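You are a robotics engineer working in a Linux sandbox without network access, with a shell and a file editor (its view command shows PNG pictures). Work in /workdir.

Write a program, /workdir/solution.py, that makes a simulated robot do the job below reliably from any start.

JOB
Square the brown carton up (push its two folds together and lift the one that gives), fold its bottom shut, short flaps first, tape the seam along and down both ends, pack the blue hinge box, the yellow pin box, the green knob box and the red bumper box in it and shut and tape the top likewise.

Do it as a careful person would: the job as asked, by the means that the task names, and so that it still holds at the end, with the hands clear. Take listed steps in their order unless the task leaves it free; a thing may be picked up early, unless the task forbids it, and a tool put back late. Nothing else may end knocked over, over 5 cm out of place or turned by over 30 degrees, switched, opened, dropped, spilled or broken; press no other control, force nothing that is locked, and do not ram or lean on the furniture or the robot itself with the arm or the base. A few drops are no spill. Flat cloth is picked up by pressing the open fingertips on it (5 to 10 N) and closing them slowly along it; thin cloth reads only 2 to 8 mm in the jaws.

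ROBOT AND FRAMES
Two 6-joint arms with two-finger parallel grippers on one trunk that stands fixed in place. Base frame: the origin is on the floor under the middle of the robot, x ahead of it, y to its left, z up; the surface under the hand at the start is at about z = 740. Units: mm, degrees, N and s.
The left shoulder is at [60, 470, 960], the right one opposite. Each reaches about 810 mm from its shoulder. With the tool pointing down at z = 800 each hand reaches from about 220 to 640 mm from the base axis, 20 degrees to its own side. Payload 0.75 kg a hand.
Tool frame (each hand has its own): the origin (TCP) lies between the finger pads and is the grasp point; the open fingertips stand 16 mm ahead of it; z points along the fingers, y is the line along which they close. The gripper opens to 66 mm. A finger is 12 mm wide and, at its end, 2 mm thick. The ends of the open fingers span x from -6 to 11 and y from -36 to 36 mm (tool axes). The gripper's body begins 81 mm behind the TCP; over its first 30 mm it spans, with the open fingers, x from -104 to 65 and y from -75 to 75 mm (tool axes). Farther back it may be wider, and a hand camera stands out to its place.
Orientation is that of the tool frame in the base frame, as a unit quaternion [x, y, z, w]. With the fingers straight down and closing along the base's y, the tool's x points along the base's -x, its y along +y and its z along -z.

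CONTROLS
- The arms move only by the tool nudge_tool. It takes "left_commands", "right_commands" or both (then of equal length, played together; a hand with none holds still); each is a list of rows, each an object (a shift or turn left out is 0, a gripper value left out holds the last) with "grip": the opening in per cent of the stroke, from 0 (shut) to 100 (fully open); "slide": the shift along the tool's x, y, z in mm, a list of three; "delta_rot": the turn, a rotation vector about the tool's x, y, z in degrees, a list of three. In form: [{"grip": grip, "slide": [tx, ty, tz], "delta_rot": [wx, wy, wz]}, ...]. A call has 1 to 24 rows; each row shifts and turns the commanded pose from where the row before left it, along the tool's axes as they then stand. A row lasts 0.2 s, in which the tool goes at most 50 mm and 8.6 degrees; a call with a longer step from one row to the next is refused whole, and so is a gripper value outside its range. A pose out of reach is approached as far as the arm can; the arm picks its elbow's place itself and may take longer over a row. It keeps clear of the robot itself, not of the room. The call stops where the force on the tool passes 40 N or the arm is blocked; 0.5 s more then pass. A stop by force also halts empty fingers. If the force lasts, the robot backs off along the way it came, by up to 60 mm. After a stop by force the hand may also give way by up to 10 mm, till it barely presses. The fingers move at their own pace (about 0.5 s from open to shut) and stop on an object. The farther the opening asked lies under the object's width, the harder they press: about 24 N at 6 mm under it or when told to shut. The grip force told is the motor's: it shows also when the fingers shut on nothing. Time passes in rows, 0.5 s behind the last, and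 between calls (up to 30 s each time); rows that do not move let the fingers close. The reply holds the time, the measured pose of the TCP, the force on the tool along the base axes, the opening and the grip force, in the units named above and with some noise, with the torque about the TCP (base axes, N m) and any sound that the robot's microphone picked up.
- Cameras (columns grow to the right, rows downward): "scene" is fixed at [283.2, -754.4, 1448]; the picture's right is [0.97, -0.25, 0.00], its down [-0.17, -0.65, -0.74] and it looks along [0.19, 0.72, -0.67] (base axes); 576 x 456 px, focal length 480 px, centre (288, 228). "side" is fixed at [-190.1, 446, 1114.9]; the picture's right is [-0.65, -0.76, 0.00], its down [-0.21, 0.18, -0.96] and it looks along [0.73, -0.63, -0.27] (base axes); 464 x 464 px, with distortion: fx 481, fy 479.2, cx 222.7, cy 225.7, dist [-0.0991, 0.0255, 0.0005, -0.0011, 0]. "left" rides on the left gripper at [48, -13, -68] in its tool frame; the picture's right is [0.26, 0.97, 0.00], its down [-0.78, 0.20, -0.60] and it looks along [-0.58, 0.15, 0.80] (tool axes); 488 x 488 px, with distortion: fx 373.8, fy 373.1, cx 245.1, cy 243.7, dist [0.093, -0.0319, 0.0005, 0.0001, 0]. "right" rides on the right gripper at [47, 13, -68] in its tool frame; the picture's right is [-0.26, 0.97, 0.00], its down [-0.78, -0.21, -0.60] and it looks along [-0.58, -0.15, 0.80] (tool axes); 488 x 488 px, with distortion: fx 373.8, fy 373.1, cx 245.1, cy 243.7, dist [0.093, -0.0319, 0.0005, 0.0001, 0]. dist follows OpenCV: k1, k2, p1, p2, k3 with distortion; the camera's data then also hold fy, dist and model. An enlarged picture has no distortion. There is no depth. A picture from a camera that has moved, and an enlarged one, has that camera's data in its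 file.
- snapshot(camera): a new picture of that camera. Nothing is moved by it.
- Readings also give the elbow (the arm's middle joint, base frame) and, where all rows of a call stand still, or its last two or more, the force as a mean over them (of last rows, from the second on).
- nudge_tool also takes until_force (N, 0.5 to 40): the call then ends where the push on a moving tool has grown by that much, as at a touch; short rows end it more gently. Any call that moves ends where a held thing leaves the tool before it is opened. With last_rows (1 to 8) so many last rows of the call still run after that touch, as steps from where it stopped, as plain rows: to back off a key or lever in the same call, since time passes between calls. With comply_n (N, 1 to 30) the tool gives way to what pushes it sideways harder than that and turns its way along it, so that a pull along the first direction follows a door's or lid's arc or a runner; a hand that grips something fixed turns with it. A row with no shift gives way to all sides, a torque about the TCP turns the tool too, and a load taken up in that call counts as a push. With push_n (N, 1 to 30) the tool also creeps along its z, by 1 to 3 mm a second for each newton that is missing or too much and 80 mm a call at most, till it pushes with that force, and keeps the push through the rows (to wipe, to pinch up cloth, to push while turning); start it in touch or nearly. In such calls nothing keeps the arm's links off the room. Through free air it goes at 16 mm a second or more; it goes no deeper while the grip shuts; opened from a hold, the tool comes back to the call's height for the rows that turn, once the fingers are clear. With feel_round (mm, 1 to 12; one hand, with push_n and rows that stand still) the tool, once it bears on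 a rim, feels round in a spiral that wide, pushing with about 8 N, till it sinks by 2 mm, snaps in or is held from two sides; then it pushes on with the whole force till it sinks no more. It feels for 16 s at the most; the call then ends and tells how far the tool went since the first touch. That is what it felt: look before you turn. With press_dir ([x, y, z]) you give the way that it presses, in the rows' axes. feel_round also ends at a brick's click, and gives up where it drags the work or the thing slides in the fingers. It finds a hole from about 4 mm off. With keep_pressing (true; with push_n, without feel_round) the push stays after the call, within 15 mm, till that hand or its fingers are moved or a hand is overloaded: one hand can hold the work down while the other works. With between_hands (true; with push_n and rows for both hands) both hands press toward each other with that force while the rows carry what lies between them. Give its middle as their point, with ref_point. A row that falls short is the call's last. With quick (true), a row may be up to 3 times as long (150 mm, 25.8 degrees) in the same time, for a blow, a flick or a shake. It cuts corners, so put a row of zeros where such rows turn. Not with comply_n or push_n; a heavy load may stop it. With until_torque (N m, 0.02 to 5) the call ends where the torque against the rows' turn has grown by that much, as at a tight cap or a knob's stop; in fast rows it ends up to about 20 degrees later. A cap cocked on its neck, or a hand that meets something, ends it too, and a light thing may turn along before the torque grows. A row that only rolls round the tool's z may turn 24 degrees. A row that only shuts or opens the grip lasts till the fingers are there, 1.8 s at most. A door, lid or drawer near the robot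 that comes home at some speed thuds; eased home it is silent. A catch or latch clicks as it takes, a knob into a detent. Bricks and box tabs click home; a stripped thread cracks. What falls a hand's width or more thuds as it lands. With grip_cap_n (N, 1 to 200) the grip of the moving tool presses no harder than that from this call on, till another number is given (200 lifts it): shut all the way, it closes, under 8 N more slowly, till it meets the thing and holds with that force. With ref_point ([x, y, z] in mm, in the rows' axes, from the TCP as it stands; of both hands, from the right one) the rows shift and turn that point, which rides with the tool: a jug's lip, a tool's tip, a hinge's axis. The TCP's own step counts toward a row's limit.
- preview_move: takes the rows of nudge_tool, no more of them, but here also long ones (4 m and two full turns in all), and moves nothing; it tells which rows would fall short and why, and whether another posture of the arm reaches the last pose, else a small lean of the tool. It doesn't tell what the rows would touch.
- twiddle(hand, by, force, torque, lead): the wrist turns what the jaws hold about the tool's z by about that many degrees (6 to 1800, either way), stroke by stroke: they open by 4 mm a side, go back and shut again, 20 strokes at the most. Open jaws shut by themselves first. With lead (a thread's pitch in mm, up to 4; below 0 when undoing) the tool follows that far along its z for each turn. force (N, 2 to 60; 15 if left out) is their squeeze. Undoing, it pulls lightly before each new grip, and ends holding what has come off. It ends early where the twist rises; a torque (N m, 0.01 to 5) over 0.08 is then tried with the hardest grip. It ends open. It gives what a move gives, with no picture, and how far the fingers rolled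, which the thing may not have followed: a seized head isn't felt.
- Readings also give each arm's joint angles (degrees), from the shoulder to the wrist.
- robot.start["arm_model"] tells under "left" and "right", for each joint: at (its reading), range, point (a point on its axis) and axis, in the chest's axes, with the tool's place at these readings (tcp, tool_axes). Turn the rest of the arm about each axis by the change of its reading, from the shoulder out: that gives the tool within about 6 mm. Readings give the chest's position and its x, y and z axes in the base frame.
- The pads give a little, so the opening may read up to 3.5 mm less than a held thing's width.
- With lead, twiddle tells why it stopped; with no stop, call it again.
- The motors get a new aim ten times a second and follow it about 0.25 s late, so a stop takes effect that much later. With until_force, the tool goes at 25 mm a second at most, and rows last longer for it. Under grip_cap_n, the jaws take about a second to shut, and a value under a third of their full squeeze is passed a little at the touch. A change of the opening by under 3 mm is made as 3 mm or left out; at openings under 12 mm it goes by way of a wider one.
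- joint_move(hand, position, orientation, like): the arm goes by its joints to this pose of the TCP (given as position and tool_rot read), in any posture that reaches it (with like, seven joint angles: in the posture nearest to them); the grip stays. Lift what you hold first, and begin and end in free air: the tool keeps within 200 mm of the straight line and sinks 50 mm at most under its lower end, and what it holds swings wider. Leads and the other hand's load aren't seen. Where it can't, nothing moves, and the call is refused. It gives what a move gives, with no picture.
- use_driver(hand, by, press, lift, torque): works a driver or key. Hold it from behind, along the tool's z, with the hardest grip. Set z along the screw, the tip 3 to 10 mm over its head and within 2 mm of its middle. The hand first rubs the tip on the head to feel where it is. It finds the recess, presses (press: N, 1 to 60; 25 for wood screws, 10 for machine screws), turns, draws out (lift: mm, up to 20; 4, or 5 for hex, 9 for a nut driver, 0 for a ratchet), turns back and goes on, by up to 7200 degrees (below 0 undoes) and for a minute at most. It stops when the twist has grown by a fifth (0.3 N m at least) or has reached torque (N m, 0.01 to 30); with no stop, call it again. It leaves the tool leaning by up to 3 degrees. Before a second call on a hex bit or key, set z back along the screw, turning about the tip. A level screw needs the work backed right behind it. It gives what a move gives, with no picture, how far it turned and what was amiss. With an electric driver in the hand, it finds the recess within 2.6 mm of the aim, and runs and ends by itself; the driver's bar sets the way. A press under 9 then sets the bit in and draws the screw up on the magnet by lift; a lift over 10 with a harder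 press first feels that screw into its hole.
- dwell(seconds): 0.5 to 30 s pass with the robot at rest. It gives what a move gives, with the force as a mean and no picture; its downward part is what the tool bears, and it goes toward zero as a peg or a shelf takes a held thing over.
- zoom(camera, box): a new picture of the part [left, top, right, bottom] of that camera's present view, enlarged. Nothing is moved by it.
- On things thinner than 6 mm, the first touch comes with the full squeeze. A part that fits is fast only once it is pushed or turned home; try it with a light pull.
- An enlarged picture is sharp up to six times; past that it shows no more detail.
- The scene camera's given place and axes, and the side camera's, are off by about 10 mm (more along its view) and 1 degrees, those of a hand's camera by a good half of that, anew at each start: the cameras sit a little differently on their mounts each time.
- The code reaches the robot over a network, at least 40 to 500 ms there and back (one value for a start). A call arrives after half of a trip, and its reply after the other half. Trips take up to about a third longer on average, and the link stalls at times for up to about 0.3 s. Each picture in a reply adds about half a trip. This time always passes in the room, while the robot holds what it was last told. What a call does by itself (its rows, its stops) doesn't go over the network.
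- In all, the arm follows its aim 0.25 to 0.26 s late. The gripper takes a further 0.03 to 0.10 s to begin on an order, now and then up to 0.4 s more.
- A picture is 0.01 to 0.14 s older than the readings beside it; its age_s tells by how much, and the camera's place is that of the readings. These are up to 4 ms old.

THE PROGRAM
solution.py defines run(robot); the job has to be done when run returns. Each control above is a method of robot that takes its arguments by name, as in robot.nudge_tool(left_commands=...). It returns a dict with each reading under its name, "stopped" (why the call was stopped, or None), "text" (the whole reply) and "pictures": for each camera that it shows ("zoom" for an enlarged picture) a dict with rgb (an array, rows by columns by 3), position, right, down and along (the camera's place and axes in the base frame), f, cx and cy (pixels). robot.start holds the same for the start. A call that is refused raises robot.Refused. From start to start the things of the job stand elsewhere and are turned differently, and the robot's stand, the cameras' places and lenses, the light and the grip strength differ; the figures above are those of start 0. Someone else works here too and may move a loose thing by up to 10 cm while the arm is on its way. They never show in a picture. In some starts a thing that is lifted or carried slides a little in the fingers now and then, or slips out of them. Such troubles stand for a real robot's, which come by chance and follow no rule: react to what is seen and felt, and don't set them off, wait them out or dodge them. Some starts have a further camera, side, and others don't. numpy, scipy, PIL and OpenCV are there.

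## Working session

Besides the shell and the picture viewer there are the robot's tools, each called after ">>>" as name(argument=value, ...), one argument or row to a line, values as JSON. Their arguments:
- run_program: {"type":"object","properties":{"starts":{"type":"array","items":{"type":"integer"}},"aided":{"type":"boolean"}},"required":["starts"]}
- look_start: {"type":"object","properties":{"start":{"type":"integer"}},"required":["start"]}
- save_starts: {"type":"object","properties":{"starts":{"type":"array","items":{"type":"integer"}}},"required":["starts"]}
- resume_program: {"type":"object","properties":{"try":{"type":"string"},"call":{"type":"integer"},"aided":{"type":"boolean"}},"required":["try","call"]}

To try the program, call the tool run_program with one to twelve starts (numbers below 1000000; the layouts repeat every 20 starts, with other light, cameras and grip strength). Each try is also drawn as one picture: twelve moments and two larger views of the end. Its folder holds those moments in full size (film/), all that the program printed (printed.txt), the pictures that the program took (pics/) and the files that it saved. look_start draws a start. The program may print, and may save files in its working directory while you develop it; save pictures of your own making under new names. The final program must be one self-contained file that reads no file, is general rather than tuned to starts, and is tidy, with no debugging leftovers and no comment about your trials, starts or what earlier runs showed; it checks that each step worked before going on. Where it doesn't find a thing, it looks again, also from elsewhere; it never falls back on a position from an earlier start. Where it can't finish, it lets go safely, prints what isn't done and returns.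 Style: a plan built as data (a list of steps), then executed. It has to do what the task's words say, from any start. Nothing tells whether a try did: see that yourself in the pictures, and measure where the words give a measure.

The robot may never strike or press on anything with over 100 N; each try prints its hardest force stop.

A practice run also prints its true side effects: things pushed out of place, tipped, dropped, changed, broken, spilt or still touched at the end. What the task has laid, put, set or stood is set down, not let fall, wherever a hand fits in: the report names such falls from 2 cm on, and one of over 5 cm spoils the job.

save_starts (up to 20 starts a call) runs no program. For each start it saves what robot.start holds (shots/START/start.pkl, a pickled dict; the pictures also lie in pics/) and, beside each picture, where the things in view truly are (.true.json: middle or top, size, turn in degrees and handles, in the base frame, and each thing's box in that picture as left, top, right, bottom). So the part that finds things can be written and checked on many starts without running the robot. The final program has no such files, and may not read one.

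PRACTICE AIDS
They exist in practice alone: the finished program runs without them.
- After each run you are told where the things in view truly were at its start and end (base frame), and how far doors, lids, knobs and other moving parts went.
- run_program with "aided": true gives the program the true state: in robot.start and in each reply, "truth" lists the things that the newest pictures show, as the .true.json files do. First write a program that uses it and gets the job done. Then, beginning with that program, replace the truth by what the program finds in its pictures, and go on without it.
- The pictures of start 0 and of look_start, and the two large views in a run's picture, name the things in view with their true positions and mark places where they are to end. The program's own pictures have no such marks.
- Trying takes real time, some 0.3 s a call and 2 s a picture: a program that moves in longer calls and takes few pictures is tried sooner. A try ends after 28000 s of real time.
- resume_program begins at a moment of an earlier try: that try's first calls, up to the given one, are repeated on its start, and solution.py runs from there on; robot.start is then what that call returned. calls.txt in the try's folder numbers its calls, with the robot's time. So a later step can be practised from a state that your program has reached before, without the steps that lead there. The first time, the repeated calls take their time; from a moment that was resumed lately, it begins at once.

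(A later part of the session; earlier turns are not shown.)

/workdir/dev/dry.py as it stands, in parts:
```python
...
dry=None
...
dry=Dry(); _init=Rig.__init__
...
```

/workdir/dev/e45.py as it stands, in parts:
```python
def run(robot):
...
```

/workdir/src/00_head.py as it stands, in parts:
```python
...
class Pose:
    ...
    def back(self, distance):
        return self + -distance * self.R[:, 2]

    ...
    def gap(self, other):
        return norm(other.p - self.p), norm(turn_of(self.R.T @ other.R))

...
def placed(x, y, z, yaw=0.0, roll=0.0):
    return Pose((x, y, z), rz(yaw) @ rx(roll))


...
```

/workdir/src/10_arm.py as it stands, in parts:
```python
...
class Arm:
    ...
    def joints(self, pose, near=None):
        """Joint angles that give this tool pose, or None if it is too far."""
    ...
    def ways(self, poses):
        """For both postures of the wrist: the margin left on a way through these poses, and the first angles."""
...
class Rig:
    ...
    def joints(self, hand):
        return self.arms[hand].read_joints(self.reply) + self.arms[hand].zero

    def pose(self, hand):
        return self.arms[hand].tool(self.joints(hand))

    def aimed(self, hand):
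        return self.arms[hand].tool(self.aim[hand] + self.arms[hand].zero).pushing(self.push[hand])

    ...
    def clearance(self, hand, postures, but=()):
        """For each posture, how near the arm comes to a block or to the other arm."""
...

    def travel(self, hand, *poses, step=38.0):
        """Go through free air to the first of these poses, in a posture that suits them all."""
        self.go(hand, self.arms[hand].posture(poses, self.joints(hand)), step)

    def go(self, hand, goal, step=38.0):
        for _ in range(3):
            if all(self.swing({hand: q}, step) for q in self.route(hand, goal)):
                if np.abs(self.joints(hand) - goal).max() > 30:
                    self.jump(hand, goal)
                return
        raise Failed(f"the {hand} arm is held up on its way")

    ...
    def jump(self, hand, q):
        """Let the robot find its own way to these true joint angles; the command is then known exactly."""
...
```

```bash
    carry(job, path, (46, 25), (-30, -30), (18, 18, 0, 0, 0, 12, 12), 10, 46)
    carton.pose, carton.upper, carton.lower = goal, np.zeros(4), 90.0
    job.rig.park("left")
    see_carton(job)


def raise_up(job, goal):
    """Pinch the lying carton's upper flap and roll the carton onto its bottom."""
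    rig, carton = job.rig, job.carton
    start, ways = carton.pose, []
    for camera, slant, bend in product((1, -1), (0, 20, 40, -20), (0, 15)):
        poses = []
        for share in np.linspace(0, 1, 9):
            tilt = 90 * (1 - share)
            pose = placed(*(start.p + share * (goal.p - start.p))[:2],
                          TABLE + Carton.FLANK * sin(tilt) + (Carton.LID + 1.6) * cos(tilt),
                          start.yaw + share * wrap(goal.yaw - start.yaw), -tilt)
            crease = Pose((0, Carton.CARD / 2 - Carton.FLANK, Carton.LONG_CREASE), rx(bend * (1 - share)))
            poses.append(pose @ crease @ Pose(76 * Z, ry(-slant) @ axes(-Z, x=camera * X)))
        room = rig.arms["right"].room([poses[0].back(50), *poses])
        ways.append((min(25, room) - 0.1 * (bend + abs(slant)), poses))
    poses = max(ways, key=lambda way: way[0])[1]
    rig.grip("right", 66)
    rig.travel("right", poses[0].back(50), *poses)
    rig.move("right", poses[0], step=10)
    rig.grip("right", 0, grip_cap_n=20)
    note(job, "pinched")
    rig.move("right", *poses[1:], step=12, swing=4)
    rig.grip("right", 40, grip_cap_n=200)
    rig.move("right", poses[-1].back(60), step=15)
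    carton.pose = goal
    see_carton(job)
E
cat > src/55_shut.py <<'E'


# ---------------------------------------------------------------- folding an end shut

def on_flap(side, angle, radius, gap=0.0):
    """A point on an upper flap's outer face, in the carton's frame, and that face's normal."""
    out = (X, Y, -X, -Y)[side]
    reach, crease = (Carton.FLANK, Carton.LONG_CREASE) if side % 2 else (Carton.END, Carton.SHORT_CREASE)
    normal, along = out * cos(angle) + Z * sin(angle), Z * cos(angle) - out * sin(angle)
    return (reach - Carton.CARD / 2) * out + crease * Z + radius * along + (2 + gap) * normal, normal


def fold_short_flaps(job):
    """Both hands bend the short flaps far past flat, since the card springs back."""
    rig, carton = job.rig, job.carton

    def push(hand, angle, force=0.0, gap=0.0):
        side = Carton.LEFT if hand == "left" else Carton.RIGHT
        point, normal = on_flap(side, angle, np.interp(angle, (0, 90), (65, 55)), gap)
        along = down(-SIDE[hand] * X, np.interp(angle, (0, 135), (40, 64)))
        return (carton.pose @ fingertip(point, along, Z)).pushing(-force * carton.pose.R @ normal)

    paths = {h: [push(h, 0, 0, 25)] + [push(h, a, 4 * min(1, a / 50)) for a in np.linspace(0, 124, 14)] for h in HANDS}
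    for hand in HANDS:
        rig.grip(hand, 0)
        rig.travel(hand, *paths[hand])
    rig.move_both(paths, step=8)
    rig.wait(4)
    note(job, "overbent")
    rig.move_both({h: [push(h, 105), push(h, 85), push(h, 60), push(h, 60).back(90)] for h in HANDS}, step=12)
    carton.upper[[Carton.LEFT, Carton.RIGHT]] = 75
    rig.park("left")
    see_carton(job, free=("skew", "short flaps"))
    if carton.upper[[Carton.LEFT, Carton.RIGHT]].min() < 55:
        raise Failed("a short flap does not stay folded")


def wedge(pose, y, z, tilt=4.0):
    return pose @ fingertip(vec(0, y, z), down(-Y, 90 - tilt), Y)


def wedge_short_flaps(job):
    """The right hand's jaws open between the short flaps' edges and take them down flat."""
    rig, pose = job.rig, job.carton.pose
    angle = job.carton.upper[[Carton.LEFT, Carton.RIGHT]].mean()
    depth = 2 + (Carton.END - Carton.CARD / 2 - Carton.FLAP * sin(angle) - 34.5) / 0.445   # the fingers taper
    entry, end = Carton.SHORT_CREASE + Carton.FLAP * cos(angle) - depth, Carton.SHORT_CREASE - 2 - depth
    rig.grip("right", 36)
    rig.travel("right", wedge(pose, 6, 175), wedge(pose, 22, 20, 0))
    rig.move("right", wedge(pose, 10, 100))
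    rig.move("right", wedge(pose, 11, entry), step=10)
    rig.grip("right", 66)
    rig.move("right", *[wedge(pose, 11, z).pushing(-3 * Z) for z in (min(entry, end + 9), end)], step=5)
    rig.grip("right", rig.width("right") + 3)
    job.carton.upper[[Carton.LEFT, Carton.RIGHT]] = 90
    note(job, "wedged")


CRADLE = axes((-0.71, 0.36, -0.6), y=vec(0, 0.857, 0.515))   # one finger on the far flap, one beside the far wall
UPPER_TIP, LOWER_TIP = vec(3, 34, 16), vec(3, -34, 16)


def push_far(pose, angle, force=0.0, gap=0.0, inward=0.0, steeper=0.0):
    point, _ = on_flap(Carton.FAR, angle, np.interp(angle, (45, 90), (72, 56)), gap)
    _, normal = on_flap(Carton.FAR, min(90, angle + steeper), 0)
    return (pose @ Pose(point + 55 * X - CRADLE @ UPPER_TIP, CRADLE)).pushing(pose.R @ (inward * Y - force * normal))


def push_near(pose, angle, force=0.0, gap=0.0):
    point, _ = on_flap(Carton.NEAR, angle, np.interp(angle, (35, 90), (75, 53)), gap)
    _, normal = on_flap(Carton.NEAR, min(90, angle + 18), 0)
    return (pose @ fingertip(point - 45 * X, -Z, X, -1)).pushing(-force * pose.R @ normal)


def hold_seam(pose, up=0.0, force=0.0, x=45.0):
    """The left hand's open fingers, one on each long flap."""
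    return (pose @ fingertip(vec(x, 0, Carton.LID + up), down(-X, 40), Z)).pushing(-force * Z)


def flap_angle(side, tip):
    """How far a long flap is folded that a fingertip (in the carton's frame) lies on."""
    return atan2(Carton.FLANK - tip[1] * (1 if side == Carton.NEAR else -1), tip[2] - Carton.LONG_CREASE)


def fold_far_flap(job):
    """The left hand folds the far flap; half way it takes the short flaps over from the right hand."""
    rig, pose = job.rig, job.carton.pose

    def fold(angle, until, force, steeper):
        for _ in range(8):
            goal = min(angle + 15, until + 4)
            rig.move("left", *[push_far(pose, a, force * min(1, a / 10), steeper=steeper)
                               for a in np.linspace(angle, goal, 4)[1:]], step=7)
            angle = max(0, flap_angle(Carton.FAR, pose.inv()(rig.pose("left")(UPPER_TIP))))
            note(job, f"goal {goal:.0f} felt {angle:.0f} force {force:.1f}")
            if angle >= until - 3:
                return angle
            force = np.clip(force + np.clip((goal - angle - 2) * 0.15, -1, 1.5), 4, 13)
        raise Failed("the far flap does not fold")

    rig.grip("left", 66)
    rig.travel("left", push_far(pose, 0, gap=25), *[push_far(pose, a) for a in np.linspace(0, 90, 7)])
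    rig.move("left", push_far(pose, 0), step=8)
    half_way = fold(0, 48, 7, 0)
    rig.move("left", push_far(pose, half_way, 5, steeper=20), step=5)
    rig.grip("right", 40)
    rig.move("right", wedge(pose, 14, 45), wedge(pose, 14, 175), step=15)
    fold(half_way, 82, 8, 20)
    rig.move("left", push_far(pose, 90, 11, inward=1), step=6)
    job.carton.upper[Carton.FAR] = 90


def fold_near_flap(job):
    """The right hand folds the near flap against the left hand, which then holds both down."""
    rig, carton = job.rig, job.carton
    first = carton.pose

    def felt():   # the left hand's lower finger lies on the far wall
        carton.pose = first + first.R[:, 1] * (first.inv()(rig.pose("left")(LOWER_TIP))[1] + Carton.FLANK + 2)
        return carton.pose

    pose = felt()
    rig.grip("right", 66)
    rig.travel("right", push_near(pose, 0, gap=22) + 50 * Z, *[push_near(pose, a) for a in np.linspace(0, 90, 7)])
    rig.move("right", push_near(pose, 0, gap=22), push_near(pose, 0), step=10)
    angle, force = 0.0, 6.0
    for _ in range(12):
        goal = min(angle + 15, 90)
        path = [push_near(pose, a, force * min(1, a / 10)) for a in np.linspace(angle, goal, 4)[1:]]
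        rig.move_both({"right": path,
                       "left": [push_far(first, 90, 11, inward=1.5 - p.force @ first.R[:, 1]) for p in path]}, step=7)
        pose = felt()
        angle = max(0, flap_angle(Carton.NEAR, pose.inv()(rig.pose("right")(LOWER_TIP))))
        note(job, f"goal {goal:.0f} felt {angle:.0f} force {force:.1f}")
        if angle >= 80:
            break
        force = np.clip(force + np.clip((goal - angle - 3) * 0.1, -1, 1), 5, 11)
    else:
        raise Failed("the near flap does not fold")
    rig.move_both({"right": [push_near(pose, 90, 16)], "left": [push_far(first, 90, 8, inward=1)]}, step=5)
    pose, carton.upper[Carton.NEAR] = felt(), 90
    rig.move("left", push_far(pose, 90), *[push_far(pose, 90, gap=gap) - 20 * pose.R[:, 1] for gap in (25, 60)], step=10)
    note(job, "left off")
    rig.travel("left", hold_seam(pose, 35, x=50), hold_seam(pose))
    rig.move("left", hold_seam(pose, 8), hold_seam(pose), hold_seam(pose, force=18), step=6)
    rig.move("right", push_near(pose, 90), push_near(pose, 90, gap=50), step=10)
    see_carton(job, free=("long flaps",))
    if carton.upper[[Carton.NEAR, Carton.FAR]].min() < 80:
        raise Failed("the long flaps do not lie flat")
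E
cat > src/60_tape.py <<'E'


# ---------------------------------------------------------------- taping

TAIL = 45.0   # how far the tape goes down each end
LEAN = -12.0  # of the gun, from hanging head down, as it rolls up the first end and along the seam


def gun_over(carton, x, up, lean):
    """The gun's pose with its roller over the seam's line, so far above the shut end."""
    R = ry(lean) @ np.column_stack([-Z, -X, Y])
    return carton @ Pose(vec(x, 0, Carton.LID + up) - R @ Gun.ROLLER, R)


def gun_ways(job, lying):
    """The tool's poses that raise the lying gun on its head, and those that carry it to the carton."""
    grasp, ways = job.hold.inv(), []
    over = gun_over(job.carton.pose, -175, -52, LEAN)(grasp.p)
    for swing in (100, 70, 40, -100, -70):
        rising = []
        for angle in (0, 10, 20, 30, 40, 48, 55, 62, 70):
            pose = lying.turned(lying.R[:, 1] * angle, lying(vec(153, 0, -Gun.HEIGHT)))
            pose = pose + (lying(grasp.p) - pose(grasp.p)) * (1, 1, 0)
            rising.append(pose.turned(Z * swing * angle / 70, pose(grasp.p)) @ grasp)
        first, last = lying.yaw + swing, job.carton.pose.yaw + 90 - 360 * (swing < 0)
        carried = [Pose(rising[-1].p + 60 * Z + share * (over - rising[-1].p - 60 * Z),
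                        axes(rz(first + (last - first) * (0.1 + 0.9 * share)) @ X, x=-Z) @ grasp.R)
                   for share in np.linspace(0, 1, 7)]
        ways.append((job.rig.arms["right"].room(rising + carried), rising, carried))
    return max(ways, key=lambda way: way[0])[1:]


def take_gun(job):
    rig = job.rig
    lying = see_gun(job)
    job.hold, job.gun_home = Gun.GRASP.inv(), job.gun_home or lying
    rising, carried = gun_ways(job, lying)
    rig.grip("right", 50)
    rig.travel("right", rising[0].back(90), *rising, *carried)
    rig.move("right", rising[0].back(30))
    rig.settle(["right"])
    note(job, "at the gun", "right")
    rig.move("right", rising[0], step=10)
    rig.grip("right", 0)
    rig.wait()
    if abs(rig.width("right") - Gun.HANDLE_WIDTH) > 6:
        raise Failed("the hand has missed the tape gun")
    see_hold(job)
    rig.load["right"] = (2.0, np.zeros(3))
    rig.move("right", *rising[1:], step=12, swing=4)
    see_hold(job)
    del rig.blocks["gun"]
    rig.load["right"] = (Gun.WEIGHT, job.hold(Gun.BALANCE))
    rig.held["right"] = [np.c_[job.hold(Gun.BALLS[:, :3]), Gun.BALLS[:, 3]]]
    rig.move("right", *carried, step=20, swing=6)
    see_hold(job)


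def roll(job, x, up, lean=LEAN, along=0.0, press=0.0):
    """The tool's pose that has the roller at a place, pushing along the seam and down.

    The gun twists between the soft pads, so the hand turns past it by as much.
    """
    pose = job.carton.pose
    gun, force = gun_over(pose, x, up, lean), pose.R @ vec(along, 0, -press)
    tool = gun @ job.hold.inv()
    job.rig.point["right"] = job.hold(Gun.ROLLER)
    torque = np.cross(gun(Gun.ROLLER) - tool.p, force) + np.cross(gun(Gun.BALANCE) - tool.p, Gun.WEIGHT * Z)
    return tool.turned(gun.R[:, 2] * (torque @ gun.R[:, 2]) / 90, tool.p).pushing(force)


def pin(pose, up=0.0, force=0.0, along=0.0):
    """The left hand's shut fingers on the far flap, out of the gun's way."""
    tool = fingertip(vec(80, -66, Carton.LID + up), down(rz(-55) @ -X, 30), Z)
    return (pose @ tool).pushing(pose.R @ vec(along, 0, -force))


def tape_first_end(job):
    """Roll up the right end wall."""
    rig, carton, wall = job.rig, job.carton, -Carton.END - Gun.ROLLER_RADIUS
    holding, before = rig.aimed("left"), carton.pose
    rig.move("right", roll(job, wall - 15, -TAIL), roll(job, wall, -TAIL), step=8)
    rig.move_both({"right": [roll(job, wall, -TAIL, along=6.5)],
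                   "left": [holding.pushing(holding.force - 3 * before.R[:, 0])]}, step=3)
    note(job, "wall", *HANDS)
    rig.move("right", roll(job, wall, 0, along=6.5), step=6)
    note(job, "wall top", "right")
    glance_at_carton(job, "left")
    holding = (holding + (carton.pose.p - before.p) * (1, 1, 0)).pushing(holding.force)
    rig.move_both({"right": [roll(job, x, up) for x, up in ((-137, 4), (-139, 25), (-130, 35), (-112, 30))],
                   "left": [holding] * 4}, step=8)
    see_hold(job)


def tape_seam(job):
    """Roll along the seam; once the tape holds the flaps, the left hand makes way."""
    rig, carton, up = job.rig, job.carton, Gun.ROLLER_RADIUS
    rig.move("right", roll(job, -112, up), roll(job, -112, up, along=1, press=9), step=4)
    note(job, "landed", *HANDS)
    rig.move("right", roll(job, -45, up, along=2, press=9), step=8)
    note(job, "rolled", *HANDS)
    holding = rig.aimed("left")
    rig.move("left", holding.pushing(0 * Z), holding + 25 * Z, step=8)
    glance_at_carton(job, "left")
    rig.grip("left", 0)
    rig.travel("left", pin(carton.pose, 30), pin(carton.pose))
    rig.move("left", pin(carton.pose, 5), pin(carton.pose), pin(carton.pose, force=14), step=6)
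    rig.move("right", roll(job, 30, up, along=2, press=9), step=8)
    note(job, "rolled", "right")
    rig.move("right", roll(job, 114, up, along=2, press=9), step=8)
    note(job, "rolled", *HANDS)


def tape_last_end(job):
    """Roll down the left end wall and tilt the blade into the tape."""
    rig, pose = job.rig, job.carton.pose
    see_hold(job)
    rig.move("right", *[roll(job, *place) for place in ((116, 14), (124, 28, 5), (150, 24, 35), (158, -18, 60))],
             step=10, swing=5)
    see_hold(job)
    rig.move_both({"right": [roll(job, 130, -18, 60), roll(job, 130, -18, 60, -6)],
                   "left": [pin(pose, force=16), pin(pose, force=18, along=3)]}, step=4)
    note(job, "wall", "right")
    rig.move("right", roll(job, 130, -TAIL, 60, -6), step=6)
    note(job, "wall end", "right")
    rig.move("right", roll(job, 134, -TAIL, 45, -4), roll(job, 138, -TAIL, 32, -4), step=6, swing=3)
    note(job, "cut")
    rig.move_both({"right": [roll(job, 146, -TAIL, 30), roll(job, 180, 8 - TAIL, 25), roll(job, 180, 40, 10)],
                   "left": [pin(pose, force=12)] * 3}, step=15)
    rig.move("left", pin(pose), pin(pose, 40), step=10)
    rig.park("left")


def put_gun_back(job):
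    rig = job.rig
    rig.move("right", roll(job, 100, 50, 0), roll(job, -100, 50), roll(job, -175, 50))
    see_hold(job)
    rising, carried = gun_ways(job, job.gun_home)
    rig.move("right", *carried[::-1], step=25, swing=6)
    rig.point["right"] = np.zeros(3)
    rig.move("right", rising[-1] + 15 * Z, rising[-1], step=10)
    rig.load["right"], rig.held["right"] = (2.0, np.zeros(3)), []
    rig.move("right", *rising[::-1], step=12, swing=4)
    rig.load["right"] = (0.0, np.zeros(3))
    rig.move("right", rising[0])
    note(job, "down", "right")
    rig.grip("right", 50)
    rig.move("right", rising[0].back(90), step=15)
    job.hold, job.gun.pose, rig.blocks["gun"] = None, job.gun_home, job.gun
    shift, twist = see_gun(job).gap(job.gun_home)
    note(job, f"gun back {shift:.0f} mm {twist:.0f} deg")


def check_tape(job):
    see_carton(job, free=("long flaps",))
    see_carton(job, "left", free=("long flaps",))
    job.rig.park("left")
E
cat > src/65_pack.py <<'E'


# ---------------------------------------------------------------- packing

RELAY = vec(222, -62, 0)   # beside the carton's left end, where both hands reach


def box_grasp(box, camera, lean):
    return fingertip(max(7, box.size[2] - 20) * Z, ry(lean) @ -Z, camera * X)


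def facing(pose, direction):
    return pose if pose.R[:, 0] @ direction > 0 else pose @ Pose(R=rz(180))


def take_box(job, hand, box, start, way, grasps):
    """Grip a box so that the hand can take it along this way; returns the tool's pose on it."""
    rig = job.rig
    grasp = max(grasps, key=lambda g: min(20, rig.arms[hand].room([p @ g for p in [start + 70 * Z, start, *way]])))
    rig.grip(hand, min(66, box.size[1] + 18))
    rig.travel(hand, *[pose @ grasp for pose in [start + 70 * Z, start, *way]])
    rig.move(hand, (start + 35 * Z) @ grasp)
    rig.settle([hand], 1.5)
    note(job, "over the box", hand)
    rig.move(hand, start @ grasp, step=10)
    if abs(rig.grip(hand, 0, grip_cap_n=14) - box.size[1]) > 6:
        raise Failed(f"the hand has missed the {box.name}")
    del rig.blocks[box.name]
    return grasp


def fetch_box(job, name):
    """The left hand brings a box to where the right one can take it."""
    rig, box = job.rig, job.boxes[name]
    spot = Pose(at_level(job.carton.pose(RELAY), TABLE), job.carton.pose.R)
    start = facing(see_box(job, "left", box), Y)
    way = [start + 65 * Z, spot + 75 * Z, spot + 20 * Z, spot]
    grasp = take_box(job, "left", box, start, way, [box_grasp(box, 1, lean) for lean in (15, 25, 35)])
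    rig.move("left", *[pose @ grasp for pose in way[:-1]], step=25)
    rig.move("left", spot @ grasp, step=6)
    note(job, "set down", "left")
    rig.grip("left", box.size[1] + 16, grip_cap_n=200)
    rig.move("left", (spot + 80 * Z) @ grasp)
    box.pose, rig.blocks[name] = spot, box
    rig.park("left")


def pack_box(job, name):
    rig, box, carton = job.rig, job.boxes[name], job.carton.pose
    (x, y), tilt = box.seat, 14 * np.sign(box.seat[1])   # tilted, so that the hand clears the long flaps

    def inside(y, up, tilt=0.0):
        return carton @ Pose((x, y, Carton.FLOOR - 1.2 + up + box.size[1] / 2 * abs(sin(tilt))), rx(tilt))

    start = facing(see_box(job, "right", box), carton.R[:, 0])
    way = [start + 215 * Z, inside(0, 208), inside(0, 65), inside(y, 47, tilt), inside(y, 0, tilt)]
    grasp = take_box(job, "right", box, start, way, [box_grasp(box, -1, -11 * np.sign(x))])
    poses = [pose @ grasp for pose in way]
    rig.move("right", *poses[:2], inside(0, 123) @ grasp)
    rig.settle(["right"], 1.5)
    rig.move("right", *poses[2:], step=10, swing=4)
    note(job, "set down", "right")
    rig.grip("right", box.size[1] + 8, grip_cap_n=200)
    rig.move("right", *poses[:0:-1], step=15, swing=5)
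    box.pose = carton @ Pose((x, y, Carton.FLOOR))
    note(job, "out", "right")
E
cat > src/90_plan.py <<'E'


# ---------------------------------------------------------------- the plan

class Job:
    """What the steps know and hand on."""

    def __init__(self, robot):
        self.rig = Rig(robot)
        self.carton = self.gun = None
        self.gun_home = None   # where the gun lay
        self.hold = None       # the gun's pose in the right tool's frame, while it is held
        self.boxes = {name: Box(name, *facts) for name, *facts in BOXES}
        self.rig.blocks.update(FURNITURE)


def get_ready(job):
    rig = job.rig
    for hand in HANDS:
        rig.jump(hand, rig.PARKED[hand])
    views = survey(rig)
    if min(fit_joint_zeros(rig, views).values()) < 100:
        raise Failed("the hand cameras see too little to set the arms by")
    find_things(job, views)


def shut_and_tape(end):
    return [(f"hold the {end}'s short flaps flat", wedge_short_flaps),
            (f"fold the {end}'s far flap", fold_far_flap),
            (f"fold the {end}'s near flap", fold_near_flap),
            ("take the tape gun", take_gun),
            (f"tape the {end}'s first end", tape_first_end),
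            (f"tape the {end}'s seam", tape_seam),
            (f"tape the {end}'s last end", tape_last_end),
            ("put the tape gun back", put_gun_back),
            (f"check the {end}'s tape", check_tape)]


PLAN = [
    ("set the arms and find the things", get_ready),
    ("slide the flat carton within reach", slide_flat, placed(381, -245, TABLE + 6.5, 89, -90)),
    ("square the carton up", square_up),
    ("stand it bottom up", stand_up, placed(385, -170, TABLE + Carton.RIM, 90)),
    ("fold the bottom's short flaps", fold_short_flaps),
    ("turn the carton for taping", drag, placed(385, -185, 0, 130)),
    *shut_and_tape("bottom"),
    ("lay the carton on its side", tip_over, placed(440, -230, TABLE + Carton.FLANK, 105, -90)),
    ("stand it on its bottom", raise_up, placed(394, -203, TABLE + Carton.LID, 130)),
    ("bring the carton into place", drag, placed(398, -203, 0, 130)),
    *[step for name, *_ in BOXES for step in ((f"fetch the {name}", fetch_box, name),
                                              (f"pack the {name}", pack_box, name))],
    ("look at the packed carton", see_carton),
    ("fold the top's short flaps", fold_short_flaps),
    *shut_and_tape("top"),
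]
E
cat > dev/aid.py <<'E'


# ---- development overlay
import os, pickle, time, sys
np.set_printoptions(precision=1, suppress=True, linewidth=200)
DRY = 'dry' in globals()
class Counting:
    def __init__(s, robot, n=0):
        s._r = robot; s.n = n; s.start = robot.start; s.Refused = robot.Refused; s.truth = robot.start.get('truth'); s.known = {}
    def __getattr__(s, name):
        f = getattr(s._r, name)
        def g(**kw):
            s.n += 1; r = f(**kw)
            if r.get('truth'): s.truth = r['truth']
            if r.get('stopped'): say(f'   #{s.n} STOPPED: {r["stopped"]}', True)
            for k in r:
                if 'sound' in k or 'heard' in k: say(f'   #{s.n} {k} {r[k]}')
            odd = [l for l in r.get('text', '').splitlines() if not l.startswith(('clock', 'left', 'right', 'chest', 'heard', 'truth')) and name in ('nudge_tool', 'joint_move')]
            if odd and not r.get('stopped'): say(f'   #{s.n} text: {str(odd)[:300]}')
            return r
        return g
def say(s, loud=False):
    s = s.replace(', ', ',')
    if DRY: return
    with open('notes.txt', 'a') as f: f.write(s + '\n')
    if loud: print(s)
class _P(pickle.Pickler):
    def persistent_id(s, o):
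        if isinstance(o, type) and globals().get(o.__name__) is o and o.__name__ != 'Rotation': return 'c:' + o.__name__
        if isinstance(o, Counting): return 'robot'
        if isinstance(o, np.ndarray) and o.dtype == np.uint8 and o.ndim == 3: return b'png' + cv2.imencode('.png', o)[1].tobytes()
def dump(name, job, obj):
    if DRY: return
    with open(name, 'wb') as f: pickle.dump(job.rig.robot.n, f); _P(f, 4).dump(obj)
def undump(path, robot=None):
    with open(path, 'rb') as f:
        n = pickle.load(f); c = Counting(robot, n) if robot else None
        class U(pickle.Unpickler):
            def persistent_load(s, i):
                if isinstance(i, bytes): return cv2.imdecode(np.frombuffer(i[3:], np.uint8), 1)
                return c if i == 'robot' else globals()[i[2:]]
        return U(f).load()
def short_names(truth): return {t['name'].replace('brown carton ', '').replace('brown ', ''): t for t in truth or []}
def things(job): return short_names(job.rig.robot.truth)
def true_carton(T, guess):
    th = 90.
    for n in ('left wall', 'right wall'):
        if n in T: th = T[n]['now']
    if 'back wall' in T: th = 180 - T['back wall']['now']
    d = vec(-cos(th), sin(th), 0); n = vec(sin(th), cos(th), 0)
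    W = {'front': -85 * d - Y * 1.75, 'back': 85 * d + Y * 1.75, 'left': 120 * X + 1.75 * n, 'right': -120 * X - 1.75 * n}
    A = []; B = []
    for k, w in W.items():
        t = T.get('carton' if k == 'front' else k + ' wall')
        if t: A.append(w); B.append(t['centre'])
        for e, s in (('top', 1), ('bottom', -1)):
            t = T.get(f'{k} {e} flap')
            if t: A.append(w + Z * s * (50.6 if k in ('front', 'back') else 47)); B.append(t['pivot'])
    if len(A) < 3: return None
    A = np.array(A); B = np.array(B); R = Rotation.align_vectors(B - B.mean(0), A - A.mean(0))[0].as_matrix()
    K = Pose(B.mean(0) - R @ A.mean(0), R)
    top = guess is not None and np.mean(guess.lower) > 45
    names = ('left', 'back', 'right', 'front') if top else ('left', 'front', 'right', 'back')
    upper = [T.get(f"{k} {'top' if top else 'bottom'} flap", {}).get('now', guess.upper[i] if guess else 0) for i, k in enumerate(names)]
    return Carton(K if top else K @ Pose(R=rx(180)), th - 90 if top else 90 - th, upper, 90. if top else 0.)
def level(P):
    if abs(P.R[2, 2]) > .7: return placed(*P.p, P.yaw)
    return placed(*P.p, P.yaw, -90)
def true_hold(job, T, twisted=False):
    t = T.get('red tape gun')
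    if t is None: return None
    P = job.rig.pose('right').inv(); c = P(t['centre']); d = c - P(t['handles'][0])
    w = -unit(np.cross(d, Y)); u = turn(-w * atan2(17, 93.4)) @ unit(d); H = Pose(c, np.column_stack([u, np.cross(w, u), w]))
    v = H.R[:, 1]
    return H if twisted else H.turned(np.degrees(np.cross(v, np.sign(v[1]) * Y)), np.zeros(3))
def true_flat(t): return placed(*t['centre'][:2], t['foot_top_z'][0], t['yaw'])
def force(rig, h):
    arm = rig.arms[h]; q = arm.read_joints(rig.reply); aim = arm.joints(rig.sent[h], rig.aim[h])
    if aim is None: return np.zeros(3)
    J = np.column_stack([arm.give(q + arm.zero, e) for e in np.eye(3)]); d = aim - q - arm.sag(q + arm.zero) - arm.FRICTION * rig.trend[h]
    w = 1 / (arm.FRICTION + 0.1); return np.linalg.lstsq(J * w[:, None], d * w, rcond=None)[0]
def ints(v): return str(np.round(v).astype(int).tolist())
def record(job, kind, view, **more):
    dump(f'see_{job.rig.robot.n:03d}_{kind}.pk', job, dict(job=job, view=view, truth=job.rig.robot.truth, **more))
def note(job, text, *cams):
    rig = job.rig
    if DRY: return
    T = things(job); s = f'#{rig.robot.n} {text}'
    for h in HANDS:
        if norm(rig.joints(h) - rig.PARKED[h]) > 9: s += f" {h[0].upper()}e{ints(rig.pose(h).p - rig.aimed(h).p)} f{ints(force(rig, h))} w{rig.width(h):.0f}"
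    c = true_carton(T, job.carton)
    if c:
        s += f" | d{ints(job.carton.pose.R.T @ (c.pose.p - job.carton.pose.p))} r{ints(turn_of(job.carton.pose.R.T @ c.pose.R))} k{c.skew:.0f} u{ints(c.upper)}"
    if job.hold is not None and true_hold(job, T) and c:
        H = true_hold(job, T, True); g = true_hold(job, T).inv(); G = rig.pose('right') @ H; u = c.pose.R.T @ G.R[:, 0]
        s += f" | hold{ints(g.p)} phi{atan2(-g.R[2, 2], g.R[0, 2]):.0f} tw{np.degrees(np.arcsin(H.inv().R[0, 1])):.0f} roller{ints(c.pose.inv()(G(Gun.ROLLER)) - Carton.LID * Z)} lean{atan2(-u[0], -u[2]):.0f}"
    for n, b in job.boxes.items():
        if n not in rig.blocks and n in T and c and text in ('set down', 'out'): s += f" {n[0]}{ints(c.pose.inv()(T[n]['centre']))}t{T[n]['tilt']}"
    say(s)
    if PICTURES:
        for h in cams: record(job, 'note' + h[0], rig.look(h), text=text)
def show_state(job):
    T = things(job); c = true_carton(T, job.carton)
    return f"{ints(c.pose.p)} yaw{c.pose.yaw:.0f} k{c.skew:.0f} u{ints(c.upper)}" if c else ''
REAL = {k: globals().get(k) for k in ('fit_carton', 'fit_gun', 'fit_box', 'fit_hold', 'find_things')}
def fit_carton(job, view, free):
    if DRY: return True
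    record(job, 'carton', view, free=free)
    if 'carton' not in TRUTH: ok = REAL['fit_carton'](job, view, free); note(job, f'saw carton {ok}'); return ok
    note(job, 'see carton'); c = true_carton(things(job), job.carton)
    if c is None: return False
    job.carton.pose, job.carton.skew, job.carton.upper = level(c.pose), c.skew, c.upper
    return True
def fit_gun(job, view):
    if DRY: return True
    record(job, 'gun', view); t = things(job).get('red tape gun')
    if 'gun' not in TRUTH:
        ok = REAL['fit_gun'](job, view); say(f"   saw gun {ok} {job.gun.pose.p} {job.gun.pose.yaw:.1f} true {t and (t['centre'], t['yaw'], t['tilt'])}"); return ok
    say(f"   gun {t and (t['centre'], t['yaw'], t['tilt'])}")
    if t: job.gun.pose = true_flat(t) + 29 * Z
    return t is not None
def fit_box(job, view, box):
    if DRY: return True
    record(job, 'box', view, name=box.name); t = things(job).get(box.name)
    if 'box' not in TRUTH:
        ok = REAL['fit_box'](job, view, box); say(f"   saw {box.name} {ok} {box.pose.p} {box.pose.yaw:.1f} true {t and (t['centre'], t['yaw'], t['tilt'])}"); return ok
    say(f"   {box.name} {t and (t['centre'], t['yaw'], t['tilt'])}")
    if t: box.pose = true_flat(t)
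    return t is not None
def fit_hold(job, view):
    if DRY: return
    record(job, 'hold', view)
    if 'hold' not in TRUTH:
        REAL['fit_hold'](job, view); g = job.hold.inv(); say(f"   saw hold{ints(g.p)} phi{atan2(-g.R[2, 2], g.R[0, 2]):.0f}")
    else: job.hold = true_hold(job, things(job)) or job.hold
    note(job, 'hold')
def find_things(job, views):
    dump('survey.pk', job, dict(job=job, views=views, truth=job.rig.robot.truth))
    if 'things' not in TRUTH: REAL['find_things'](job, views); note(job, 'found'); return
    T = short_names(job.rig.robot.start['truth']) | things(job); c = true_carton(T, None)
    job.carton = Carton(level(c.pose), 88.); job.gun = Gun(placed(470, -550, 769, 10))
    if 'red tape gun' in T: job.gun.pose = true_flat(T['red tape gun']) + 29 * Z
    for n, b in job.boxes.items(): b.pose = true_flat(T[n])
    t = T.get('carton leaflet'); say(f'leaflet {t}')
    leaf = Thing(Pose((615, -230, 740), ry(18)), cuboid((0, -240, -5), (120, 240, 285)))
    job.rig.blocks.update(job.boxes, carton=job.carton, gun=job.gun, leaflet=leaf)
def run(robot):
    first = 0
    if RESUME:
        job, first = undump(f'/workdir/runs/{RESUME}.ck', robot); job.rig.robot.truth = job.rig.reply.get('truth')
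        if DRY: dry.rig = job.rig
    else: job = Job(Counting(robot))
    for i, (what, step, *arguments) in enumerate(PLAN):
        if i < first: continue
        if i >= LAST: break
        say(f'== {i} {what}'); t = time.time()
        try: step(job, *arguments)
        except (Failed, robot.Refused) as why:
            say(f'FAILED {i} {what} at #{job.rig.robot.n}: {why}', True); note(job, 'failed')
            if DRY: raise
            return
        if DRY: dry_tell(job, f'{i} {what}'); continue
        job.rig.wait(); dump(f'{i + 1:02d}.ck', job, (job, i + 1))
        say(f'-- {i + 1:02d}.ck call {job.rig.robot.n} {time.time() - t:.0f}s {show_state(job)}')
    print('ran to the end', job.rig.robot.n, show_state(job))
E
cat > dev/b.sh <<'E'
#!/bin/bash
# dev/b.sh "RESUME=..;LAST=..;TRUTH=.." [extra files]  -> solution.py (dev build)
cd /workdir; S="$1"; shift
{ cat src/*.py dev/aid.py "$@"; echo "RESUME=None; LAST=99; PICTURES=True; TRUTH=('things','carton','gun','box','hold')"; echo "$S"; } > solution.py
python3 -m pyflakes solution.py 2>/dev/null | grep -v "redefinition\|imported but" | head; python3 -c "compile(open('solution.py').read(),'s','exec')"
E
chmod +x dev/b.sh
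cat > dev/off.py <<'E'
import glob,sys,os
for f in sorted(glob.glob('/workdir/src/*.py'))+['/workdir/dev/aid.py']: exec(compile(open(f).read(),f,'exec'))
RESUME=None; LAST=99; PICTURES=True; TRUTH=('things','carton','gun','box','hold')
from PIL import Image
def ortho(v,z,x0,x1,y0,y1,res=1.0,grid=50,F=None):
    xs=np.arange(x1,x0,-res); ys=np.arange(y1,y0,-res)
    P=np.stack([*np.meshgrid(xs,ys,indexing='ij'),np.full((len(xs),len(ys)),z)],-1)
    u=v.pixels(P if F is None else F(P)).astype(np.float32); im=cv2.remap(v.rgb,u[...,0],u[...,1],cv2.INTER_CUBIC)
    if grid:
        for x in range(-(-x0//grid)*grid,x1,grid):
            r=int((x1-x)/res); im[min(r,len(xs)-1),::3]=(0,255,255); cv2.putText(im,str(x),(0,r),0,.35,(255,255,255))
        for y in range(-(-y0//grid)*grid,y1,grid):
            c=int((y1-y)/res); im[::3,min(c,len(ys)-1)]=(0,255,255); cv2.putText(im,str(y),(c,10),0,.35,(255,255,255))
    return im
def show(ims,cols=None,name='a',scale=1,labels=None):
    ims=[cv2.resize(i,None,fx=scale,fy=scale,interpolation=cv2.INTER_AREA if scale<1 else cv2.INTER_CUBIC) for i in ims]
    for i,l in zip(ims,labels or []): cv2.putText(i,str(l),(2,12),0,.42,(255,255,0))
    cols=cols or len(ims); h=max(i.shape[0] for i in ims); w=max(i.shape[1] for i in ims)
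    M=np.zeros((h*(-(-len(ims)//cols)),w*cols,3),np.uint8)
    for k,i in enumerate(ims): M[k//cols*h:k//cols*h+i.shape[0],k%cols*w:k%cols*w+i.shape[1]]=i
    Image.fromarray(M).save(f'/workdir/tmp/{name}.png')
E
cat > dev/dry.py <<'E'
"""kinematics-only run: python3 dev/dry.py START ['RESUME=..'] """
import sys,os
dry=None
exec(open('/workdir/dev/off.py').read())
n=int(sys.argv[1]); exec(' '.join(sys.argv[2:]))
import json
class Dry:
    Refused=ZeroDivisionError
    def __init__(s):
        s.start=pickle.load(open(f'/workdir/shots/{n}/start.pkl','rb')); s.rig=None
        s.start['truth']=[t for f in glob.glob(f'/workdir/shots/{n}/pics/*.true.json') for t in json.load(open(f))['things']]
    def snapshot(s,camera): return s.start
    def any(s,**kw):
        r=dict(s.rig.reply); r['stopped']=None; r['text']=''
        for h in HANDS:
            a=s.rig.arms[h]; q=s.rig.aim[h]
            if kw.get('hand')==h: q=np.delete(kw['like'],2)*a.mirror
            P=a.tool(q); r[h+'_position']=P.p; r[h+'_tool_rot']=Rotation.from_matrix(P.R).as_quat()
            r[h+'_joint angles']=np.insert(q*a.mirror,2,0)
            for row in kw.get(h+'_commands',[]):
                if 'grip' in row:
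                    w=row['grip']*0.66; was=r[h+'_gripper_width']
                    r[h+'_gripper_width']=w if w or not(was==50 or was in(63,66) and kw.get('grip_cap_n')==14) else 22 if was==50 else 47
        return r
    def __getattr__(s,n): return s.any
dry=Dry(); _init=Rig.__init__
def init(s,r): _init(s,r); dry.rig=s
Rig.__init__=init
fit_joint_zeros=lambda rig,views:{'a':999}
M={}; _cmd=Rig.command
def _c(s,h,q,f):
    m=M.setdefault(h,[99,99,99,'',0]); m[0]=min(m[0],s.arms[h].margin(q)); m[1]=min(m[1],abs(q[4])); m[4]+=1
    c=s.clearance(h,q,but=('carton','table'))[0]
    if c<m[2]: m[2]=c; m[3]=max(s.blocks,key=lambda k:k not in('carton','table') and s.clearance(h,q,but=('carton','table',k))[0]-c+1e-6*(k=='stand'))
    return _cmd(s,h,q,f)
Rig.command=_c
T0=[time.time()]
def dry_tell(job,tag):
    print(f'{tag[:34]:34}',*[f'{h[0]}: n{m[4]} m{m[0]:.0f} s{m[1]:.0f} c{m[2]:.0f} {m[3][:5] if m[2]<25 else ""};' for h,m in M.items()],f'{time.time()-T0[0]:.0f}s'); M.clear(); T0[0]=time.time()
run(dry)
E
python3 dev/dry.py 17
```

```text
0 set the arms and find the things l: n129 m8 s43 c99 ; r: n116 m17 s33 c99 ; 0s
1 slide the flat carton within rea r: n36 m34 s41 c99 ; 0s
2 square the carton up             l: n83 m5 s32 c2 yello; r: n129 m17 s37 c39 ; 1s
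3 stand it bottom up               l: n97 m10 s1 c14 yello; r: n74 m9 s89 c1 gun; 1s
4 fold the bottom's short flaps    l: n77 m21 s45 c99 ; r: n56 m33 s51 c99 ; 0s
5 turn the carton for taping       r: n56 m33 s78 c99 ; 0s
6 hold the bottom's short flaps fl r: n25 m34 s64 c99 ; 0s
7 fold the bottom's far flap       l: n58 m33 s1 c17 stand; r: n10 m36 s66 c22 stand; 0s
8 fold the bottom's near flap      r: n63 m29 s74 c43 ; l: n63 m22 s3 c32 ; 1s
9 take the tape gun                r: n94 m21 s26 c-8 gun; 1s
10 tape the bottom's first end     r: n27 m59 s49 c66 ; l: n13 m30 s29 c99 ; 0s
11 tape the bottom's seam          r: n38 m65 s42 c32 ; l: n30 m28 s1 c54 ; 0s
12 tape the bottom's last end      r: n73 m32 s42 c22 stand; l: n63 m28 s1 c22 stand; 0s
13 put the tape gun back           r: n105 m29 s26 c60 ; 1s
14 check the bottom's tape         r: n9 m33 s69 c99 ; l: n32 m41 s53 c99 ; 0s
15 lay the carton on its side      l: n105 m16 s2 c15 stand; r: n93 m5 s94 c12 gun; 2s
16 stand it on its bottom          r: n78 m8 s45 c-7 stand; 2s
17 bring the carton into place     0s
18 fetch the blue hinge box        l: n63 m31 s37 c2 blue ; 1s
19 pack the blue hinge box         r: n78 m15 s32 c2 blue ; 0s
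20 fetch the yellow pin box        l: n66 m28 s36 c3 yello; 0s
21 pack the yellow pin box         r: n69 m15 s55 c3 yello; 0s
22 fetch the green knob box        l: n72 m29 s37 c3 green; 0s
23 pack the green knob box         r: n73 m23 s57 c3 green; 1s
24 fetch the red bumper box        l: n87 m20 s10 c3 red b; 0s
25 pack the red bumper box         r: n72 m15 s29 c4 red b; 0s
26 look at the packed carton       r: n6 m46 s78 c99 ; 0s
27 fold the top's short flaps      l: n111 m12 s21 c64 ; r: n84 m19 s70 c43 ; 1s
28 hold the top's short flaps flat r: n38 m21 s50 c99 ; 0s
29 fold the top's far flap         l: n50 m21 s19 c17 stand; r: n10 m51 s51 c22 stand; 0s
30 fold the top's near flap        r: n63 m39 s59 c43 ; l: n57 m18 s1 c31 ; 1s
31 take the tape gun               r: n95 m21 s16 c-8 gun; 1s
32 tape the top's first end        r: n27 m56 s40 c32 ; l: n13 m18 s23 c48 ; 0s
33 tape the top's seam             r: n38 m58 s26 c32 ; l: n27 m16 s3 c48 ; 0s
34 tape the top's last end         r: n73 m28 s27 c22 stand; l: n42 m16 s52 c22 stand; 0s
35 put the tape gun back           r: n109 m29 s16 c25 ; 1s
36 check the top's tape            r: n9 m39 s69 c99 ; l: n22 m41 s72 c99 ; 0s
ran to the end 482 [440, -235, 747] yaw90 k-88 u[0, 90, 90, 0]
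```

```bash
cd /workdir; python3 - <<'E'
p='src/10_arm.py'; s=open(p).read()
s=s.replace('''                if np.abs(self.joints(hand) - goal).max() > 30:
                    self.jump(hand, goal)
''','''                shift, twist = self.pose(hand).gap(self.aimed(hand))
                if shift > 18 or twist > 6 or np.abs(self.joints(hand) - goal).max() > 30:
                    self.jump(hand, goal)
''')
s=s.replace('''    def travel(self, hand, *poses, step=38.0):''','''    def ease(self, hand, poses, but=()):
        """The least of the degrees left to the joints on a way, and the millimetres of room where it starts."""
        return max(room if q is None else min(room, self.clearance(hand, q, but)[0])
                   for room, q in self.arms[hand].ways(poses))

    def travel(self, hand, *poses, step=38.0):''')
open(p,'w').write(s)
p='src/50_erect.py'; s=open(p).read()
s=s.replace('''room = rig.arms["right"].room([poses[0].back(50), *poses])''','''room = rig.ease("right", [poses[0].back(40), *poses], but=("carton",))''').replace('''rig.travel("right", poses[0].back(50), *poses)''','''rig.travel("right", poses[0].back(40), *poses)''')
open(p,'w').write(s)
E
for s in 17 5; do python3 dev/dry.py $s | awk 'NR<5||NR==17'; done; dev/b.sh ""
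```

```text
0 set the arms and find the things l: n129 m8 s43 c99 ; r: n116 m17 s33 c99 ; 0s
1 slide the flat carton within rea r: n36 m34 s41 c99 ; 0s
2 square the carton up             l: n83 m5 s32 c2 yello; r: n129 m17 s37 c39 ; 1s
3 stand it bottom up               l: n97 m10 s1 c14 yello; r: n74 m9 s89 c1 gun; 1s
16 stand it on its bottom          r: n74 m10 s48 c43 ; 1s
0 set the arms and find the things l: n129 m8 s43 c99 ; r: n116 m17 s33 c99 ; 0s
1 slide the flat carton within rea r: n37 m40 s41 c99 ; 1s
2 square the carton up             l: n83 m5 s32 c6 yello; r: n129 m17 s37 c39 ; 1s
3 stand it bottom up               l: n97 m10 s1 c26 ; r: n74 m9 s89 c1 gun; 1s
16 stand it on its bottom          r: n74 m10 s48 c43 ; 1s
```

>>> run_program(
  starts=[5],
  aided=true,
)

```text
start 5: the program ran to its end; ended at 144 s after 83 calls; force stops 0; side effects: none; picture: runs/073_start5/film.png
truly, at the start (base frame, mm): brown carton middle [431.0, -179.0, 742.0], turned -107.0 degrees; blue hinge box middle [412.0, 192.0, 769.0], turned -97.0 degrees; brown carton inside top [388.0, -166.0, 828.0], turned -107.0 degrees; yellow pin box middle [397.0, 78.0, 764.0], turned -97.0 degrees; green knob box middle [502.0, 181.0, 769.0], turned -97.0 degrees; red bumper box middle [487.0, 66.0, 761.0], turned -97.0 degrees; brown carton left bottom flap middle [356.0, -119.0, 749.0], turned to 0.0 degrees (shut 90.0, open 0.0); brown carton front bottom flap middle [341.0, -151.0, 742.0], turned to 0.0 degrees (shut 90.0, open 0.0); spares board middle [450.0, 132.0, 744.0], turned -97.0 degrees; brown carton left wall middle [441.0, -146.0, 749.0], turned to 2.0 degrees (shut 90.0, open 0.0); brown carton back bottom flap middle [291.0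, -314.0, 752.0], turned to 0.0 degrees (shut 90.0, open 0.0); brown carton back wall middle [381.0, -342.0, 752.0], turned to 178.0 degrees (shut 90.0, open 0.0); brown carton left top flap middle [527.0, -173.0, 749.0], turned to 0.0 degrees (shut 90.0, open 0.0); brown carton right bottom flap middle [284.0, -348.0, 745.0], turned to -0.0 degrees (shut 90.0, open 0.0); brown carton front top flap middle [521.0, -207.0, 742.0], turned to 0.0 degrees (shut 90.0, open 0.0); brown carton right wall middle [370.0, -375.0, 745.0], turned to 2.0 degrees (shut 90.0, open 0.0)
truly, at the end (base frame, mm): brown carton middle [396.0, -164.0, 742.0], turned -103.0 degrees; blue hinge box middle [412.0, 192.0, 769.0], turned -97.0 degrees; brown carton inside top [352.0, -153.0, 828.0], turned -103.0 degrees; yellow pin box middle [397.0, 78.0, 764.0], turned -97.0 degrees; green knob box middle [502.0, 181.0, 769.0], turned -97.0 degrees; red bumper box middle [487.0, 66.0, 761.0], turned -97.0 degrees; brown carton back wall middle [356.0, -329.0, 752.0], turned to 178.0 degrees (shut 90.0, open 0.0); brown carton left wall middle [404.0, -130.0, 749.0], turned to 2.0 degrees (shut 90.0, open 0.0); brown carton back top flap middle [448.0, -351.0, 752.0], turned to 0.0 degrees (shut 90.0, open 0.0); brown carton front top flap middle [487.0, -185.0, 742.0], turned to 0.0 degrees (shut 90.0, open 0.0); brown carton right wall middle [348.0, -363.0, 745.0], turned to 2.0 degrees (shut 90.0, open 0.0); brown carton back bottom flap middle [265.0, -307.0, 752.0], turned to 0.0 degrees (shut 90.0, open 0.0); brown carton front bottom flap middle [304.0, -142.0, 742.0], turned to 0.0 degrees (shut 90.0, open 0.0); brown carton left top flap middle [491.0, -150.0, 749.0], turned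 to 0.0 degrees (shut 90.0, open 0.0); brown carton right top flap middle [436.0, -384.0, 745.0], turned to -0.0 degrees (shut 90.0, open 0.0); brown carton left bottom flap middle [316.0, -109.0, 749.0], turned to 0.0 degrees (shut 90.0, open 0.0)
truly, parts that move: brown carton left bottom flap turns from 90 (shut) to 0 (open) degrees: 0 at the start, 0 to 0 on the way, 0 at the end; brown carton front bottom flap turns from 90 (shut) to 0 (open) degrees: 0 at the start, 0 to 0 on the way, 0 at the end; brown carton left wall turns from 90 (shut) to 0 (open) degrees: 2 at the start, 2 to 2 on the way, 2 at the end; brown carton back bottom flap turns from 90 (shut) to 0 (open) degrees: 0 at the start, 0 to 0 on the way, 0 at the end; brown carton back wall turns from 90 (shut) to 0 (open) degrees: 178 at the start, 178 to 178 on the way, 178 at the end; brown carton left top flap turns from 90 (shut) to 0 (open) degrees: 0 at the start, 0 to 0 on the way, 0 at the end; brown carton right bottom flap turns from 90 (shut) to 0 (open) degrees: -0 at the start, -0 to -0 on the way, -0 at the end; brown carton front top flap turns from 90 (shut) to 0 (open) degrees: 0 at the start, 0 to 0 on the way, 0 at the end
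FAILED 1 slide the flat carton within reach at #83: the flat carton does not slide into place
```

```bash
cd /workdir; cat runs/073_start5/notes.txt; ls runs/073_start5
```

```text
== 0 set the arms and find the things
leaflet None
-- 01.ck call 43 76s [406,-260,747] yaw73 k88 u[0,0,0,0]
== 1 slide the flat carton within reach
#46 see carton Re[0,0,0] f[-1,0,-1] w66 | d[0,0,0] r[0,0,0] k88 u[0,0,0,0]
#54 see carton Re[1,-3,-1] f[0,1,2] w66 | d[-1,0,3] r[0,13,0] k88 u[0,0,0,0]
#62 see carton Re[-1,0,-2] f[-2,-1,5] w66 | d[-1,0,4] r[0,13,0] k88 u[0,0,0,0]
#70 see carton Re[2,1,0] f[-1,0,-1] w66 | d[-2,0,5] r[0,12,0] k88 u[0,0,0,0]
#78 see carton Re[2,-1,0] f[-1,0,0] w66 | d[-2,0,5] r[0,12,0] k88 u[0,0,0,0]
FAILED 1 slide the flat carton within reach at #83: the flat carton does not slide into place
#83 failed Re[2,-3,0] f[-1,1,0] w66 | d[-1,-1,5] r[0,12,0] k88 u[0,0,0,0]
01.ck
calls.txt
film
film.png
notes.txt
pics
printed.txt
see_046_carton.pk
see_054_carton.pk
see_062_carton.pk
see_070_carton.pk
see_078_carton.pk
solution.py
survey.pk
```

```bash
cd /workdir; cat > tmp/t1.py <<'E'
import sys
yaw,x,y=map(float,sys.argv[2:5]); sys.argv=sys.argv[:2]
src=open('/workdir/dev/dry.py').read().replace('run(dry)','')
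exec(src)
PLAN[1]=(PLAN[1][0],slide_flat,placed(x,y,746.5,yaw,-90)); LAST=4
try: run(dry)
except Failed as e: print('FAIL',e)
E
for a in "73 381 -245" "73 395 -245" "78 381 -245" "100 381 -245" "104 381 -245" "104 395 -245"; do echo "== $a"; python3 tmp/t1.py 17 $a | grep "^[23F]"; done
```

```text
== 73 381 -245
FAIL the left hand cannot reach [448. -37. 817.]
== 73 395 -245
FAIL the left hand cannot reach [462. -37. 817.]
== 78 381 -245
FAIL the left hand cannot reach [429. -32. 817.]
== 100 381 -245
2 square the carton up             l: n83 m11 s17 c19 yello; r: n130 m17 s45 c-9 gun; 1s
3 stand it bottom up               l: n96 m14 s1 c28 ; r: n72 m11 s89 c-20 gun; 1s
== 104 381 -245
2 square the carton up             l: n84 m12 s12 c32 ; r: n131 m17 s48 c-23 gun; 1s
3 stand it bottom up               l: n95 m15 s0 c18 stand; r: n71 m10 s89 c-30 gun; 1s
== 104 395 -245
2 square the carton up             l: n83 m11 s14 c23 yello; r: n130 m17 s49 c-23 gun; 1s
3 stand it bottom up               l: n95 m14 s1 c28 ; r: n71 m9 s89 c-30 gun; 1s
```

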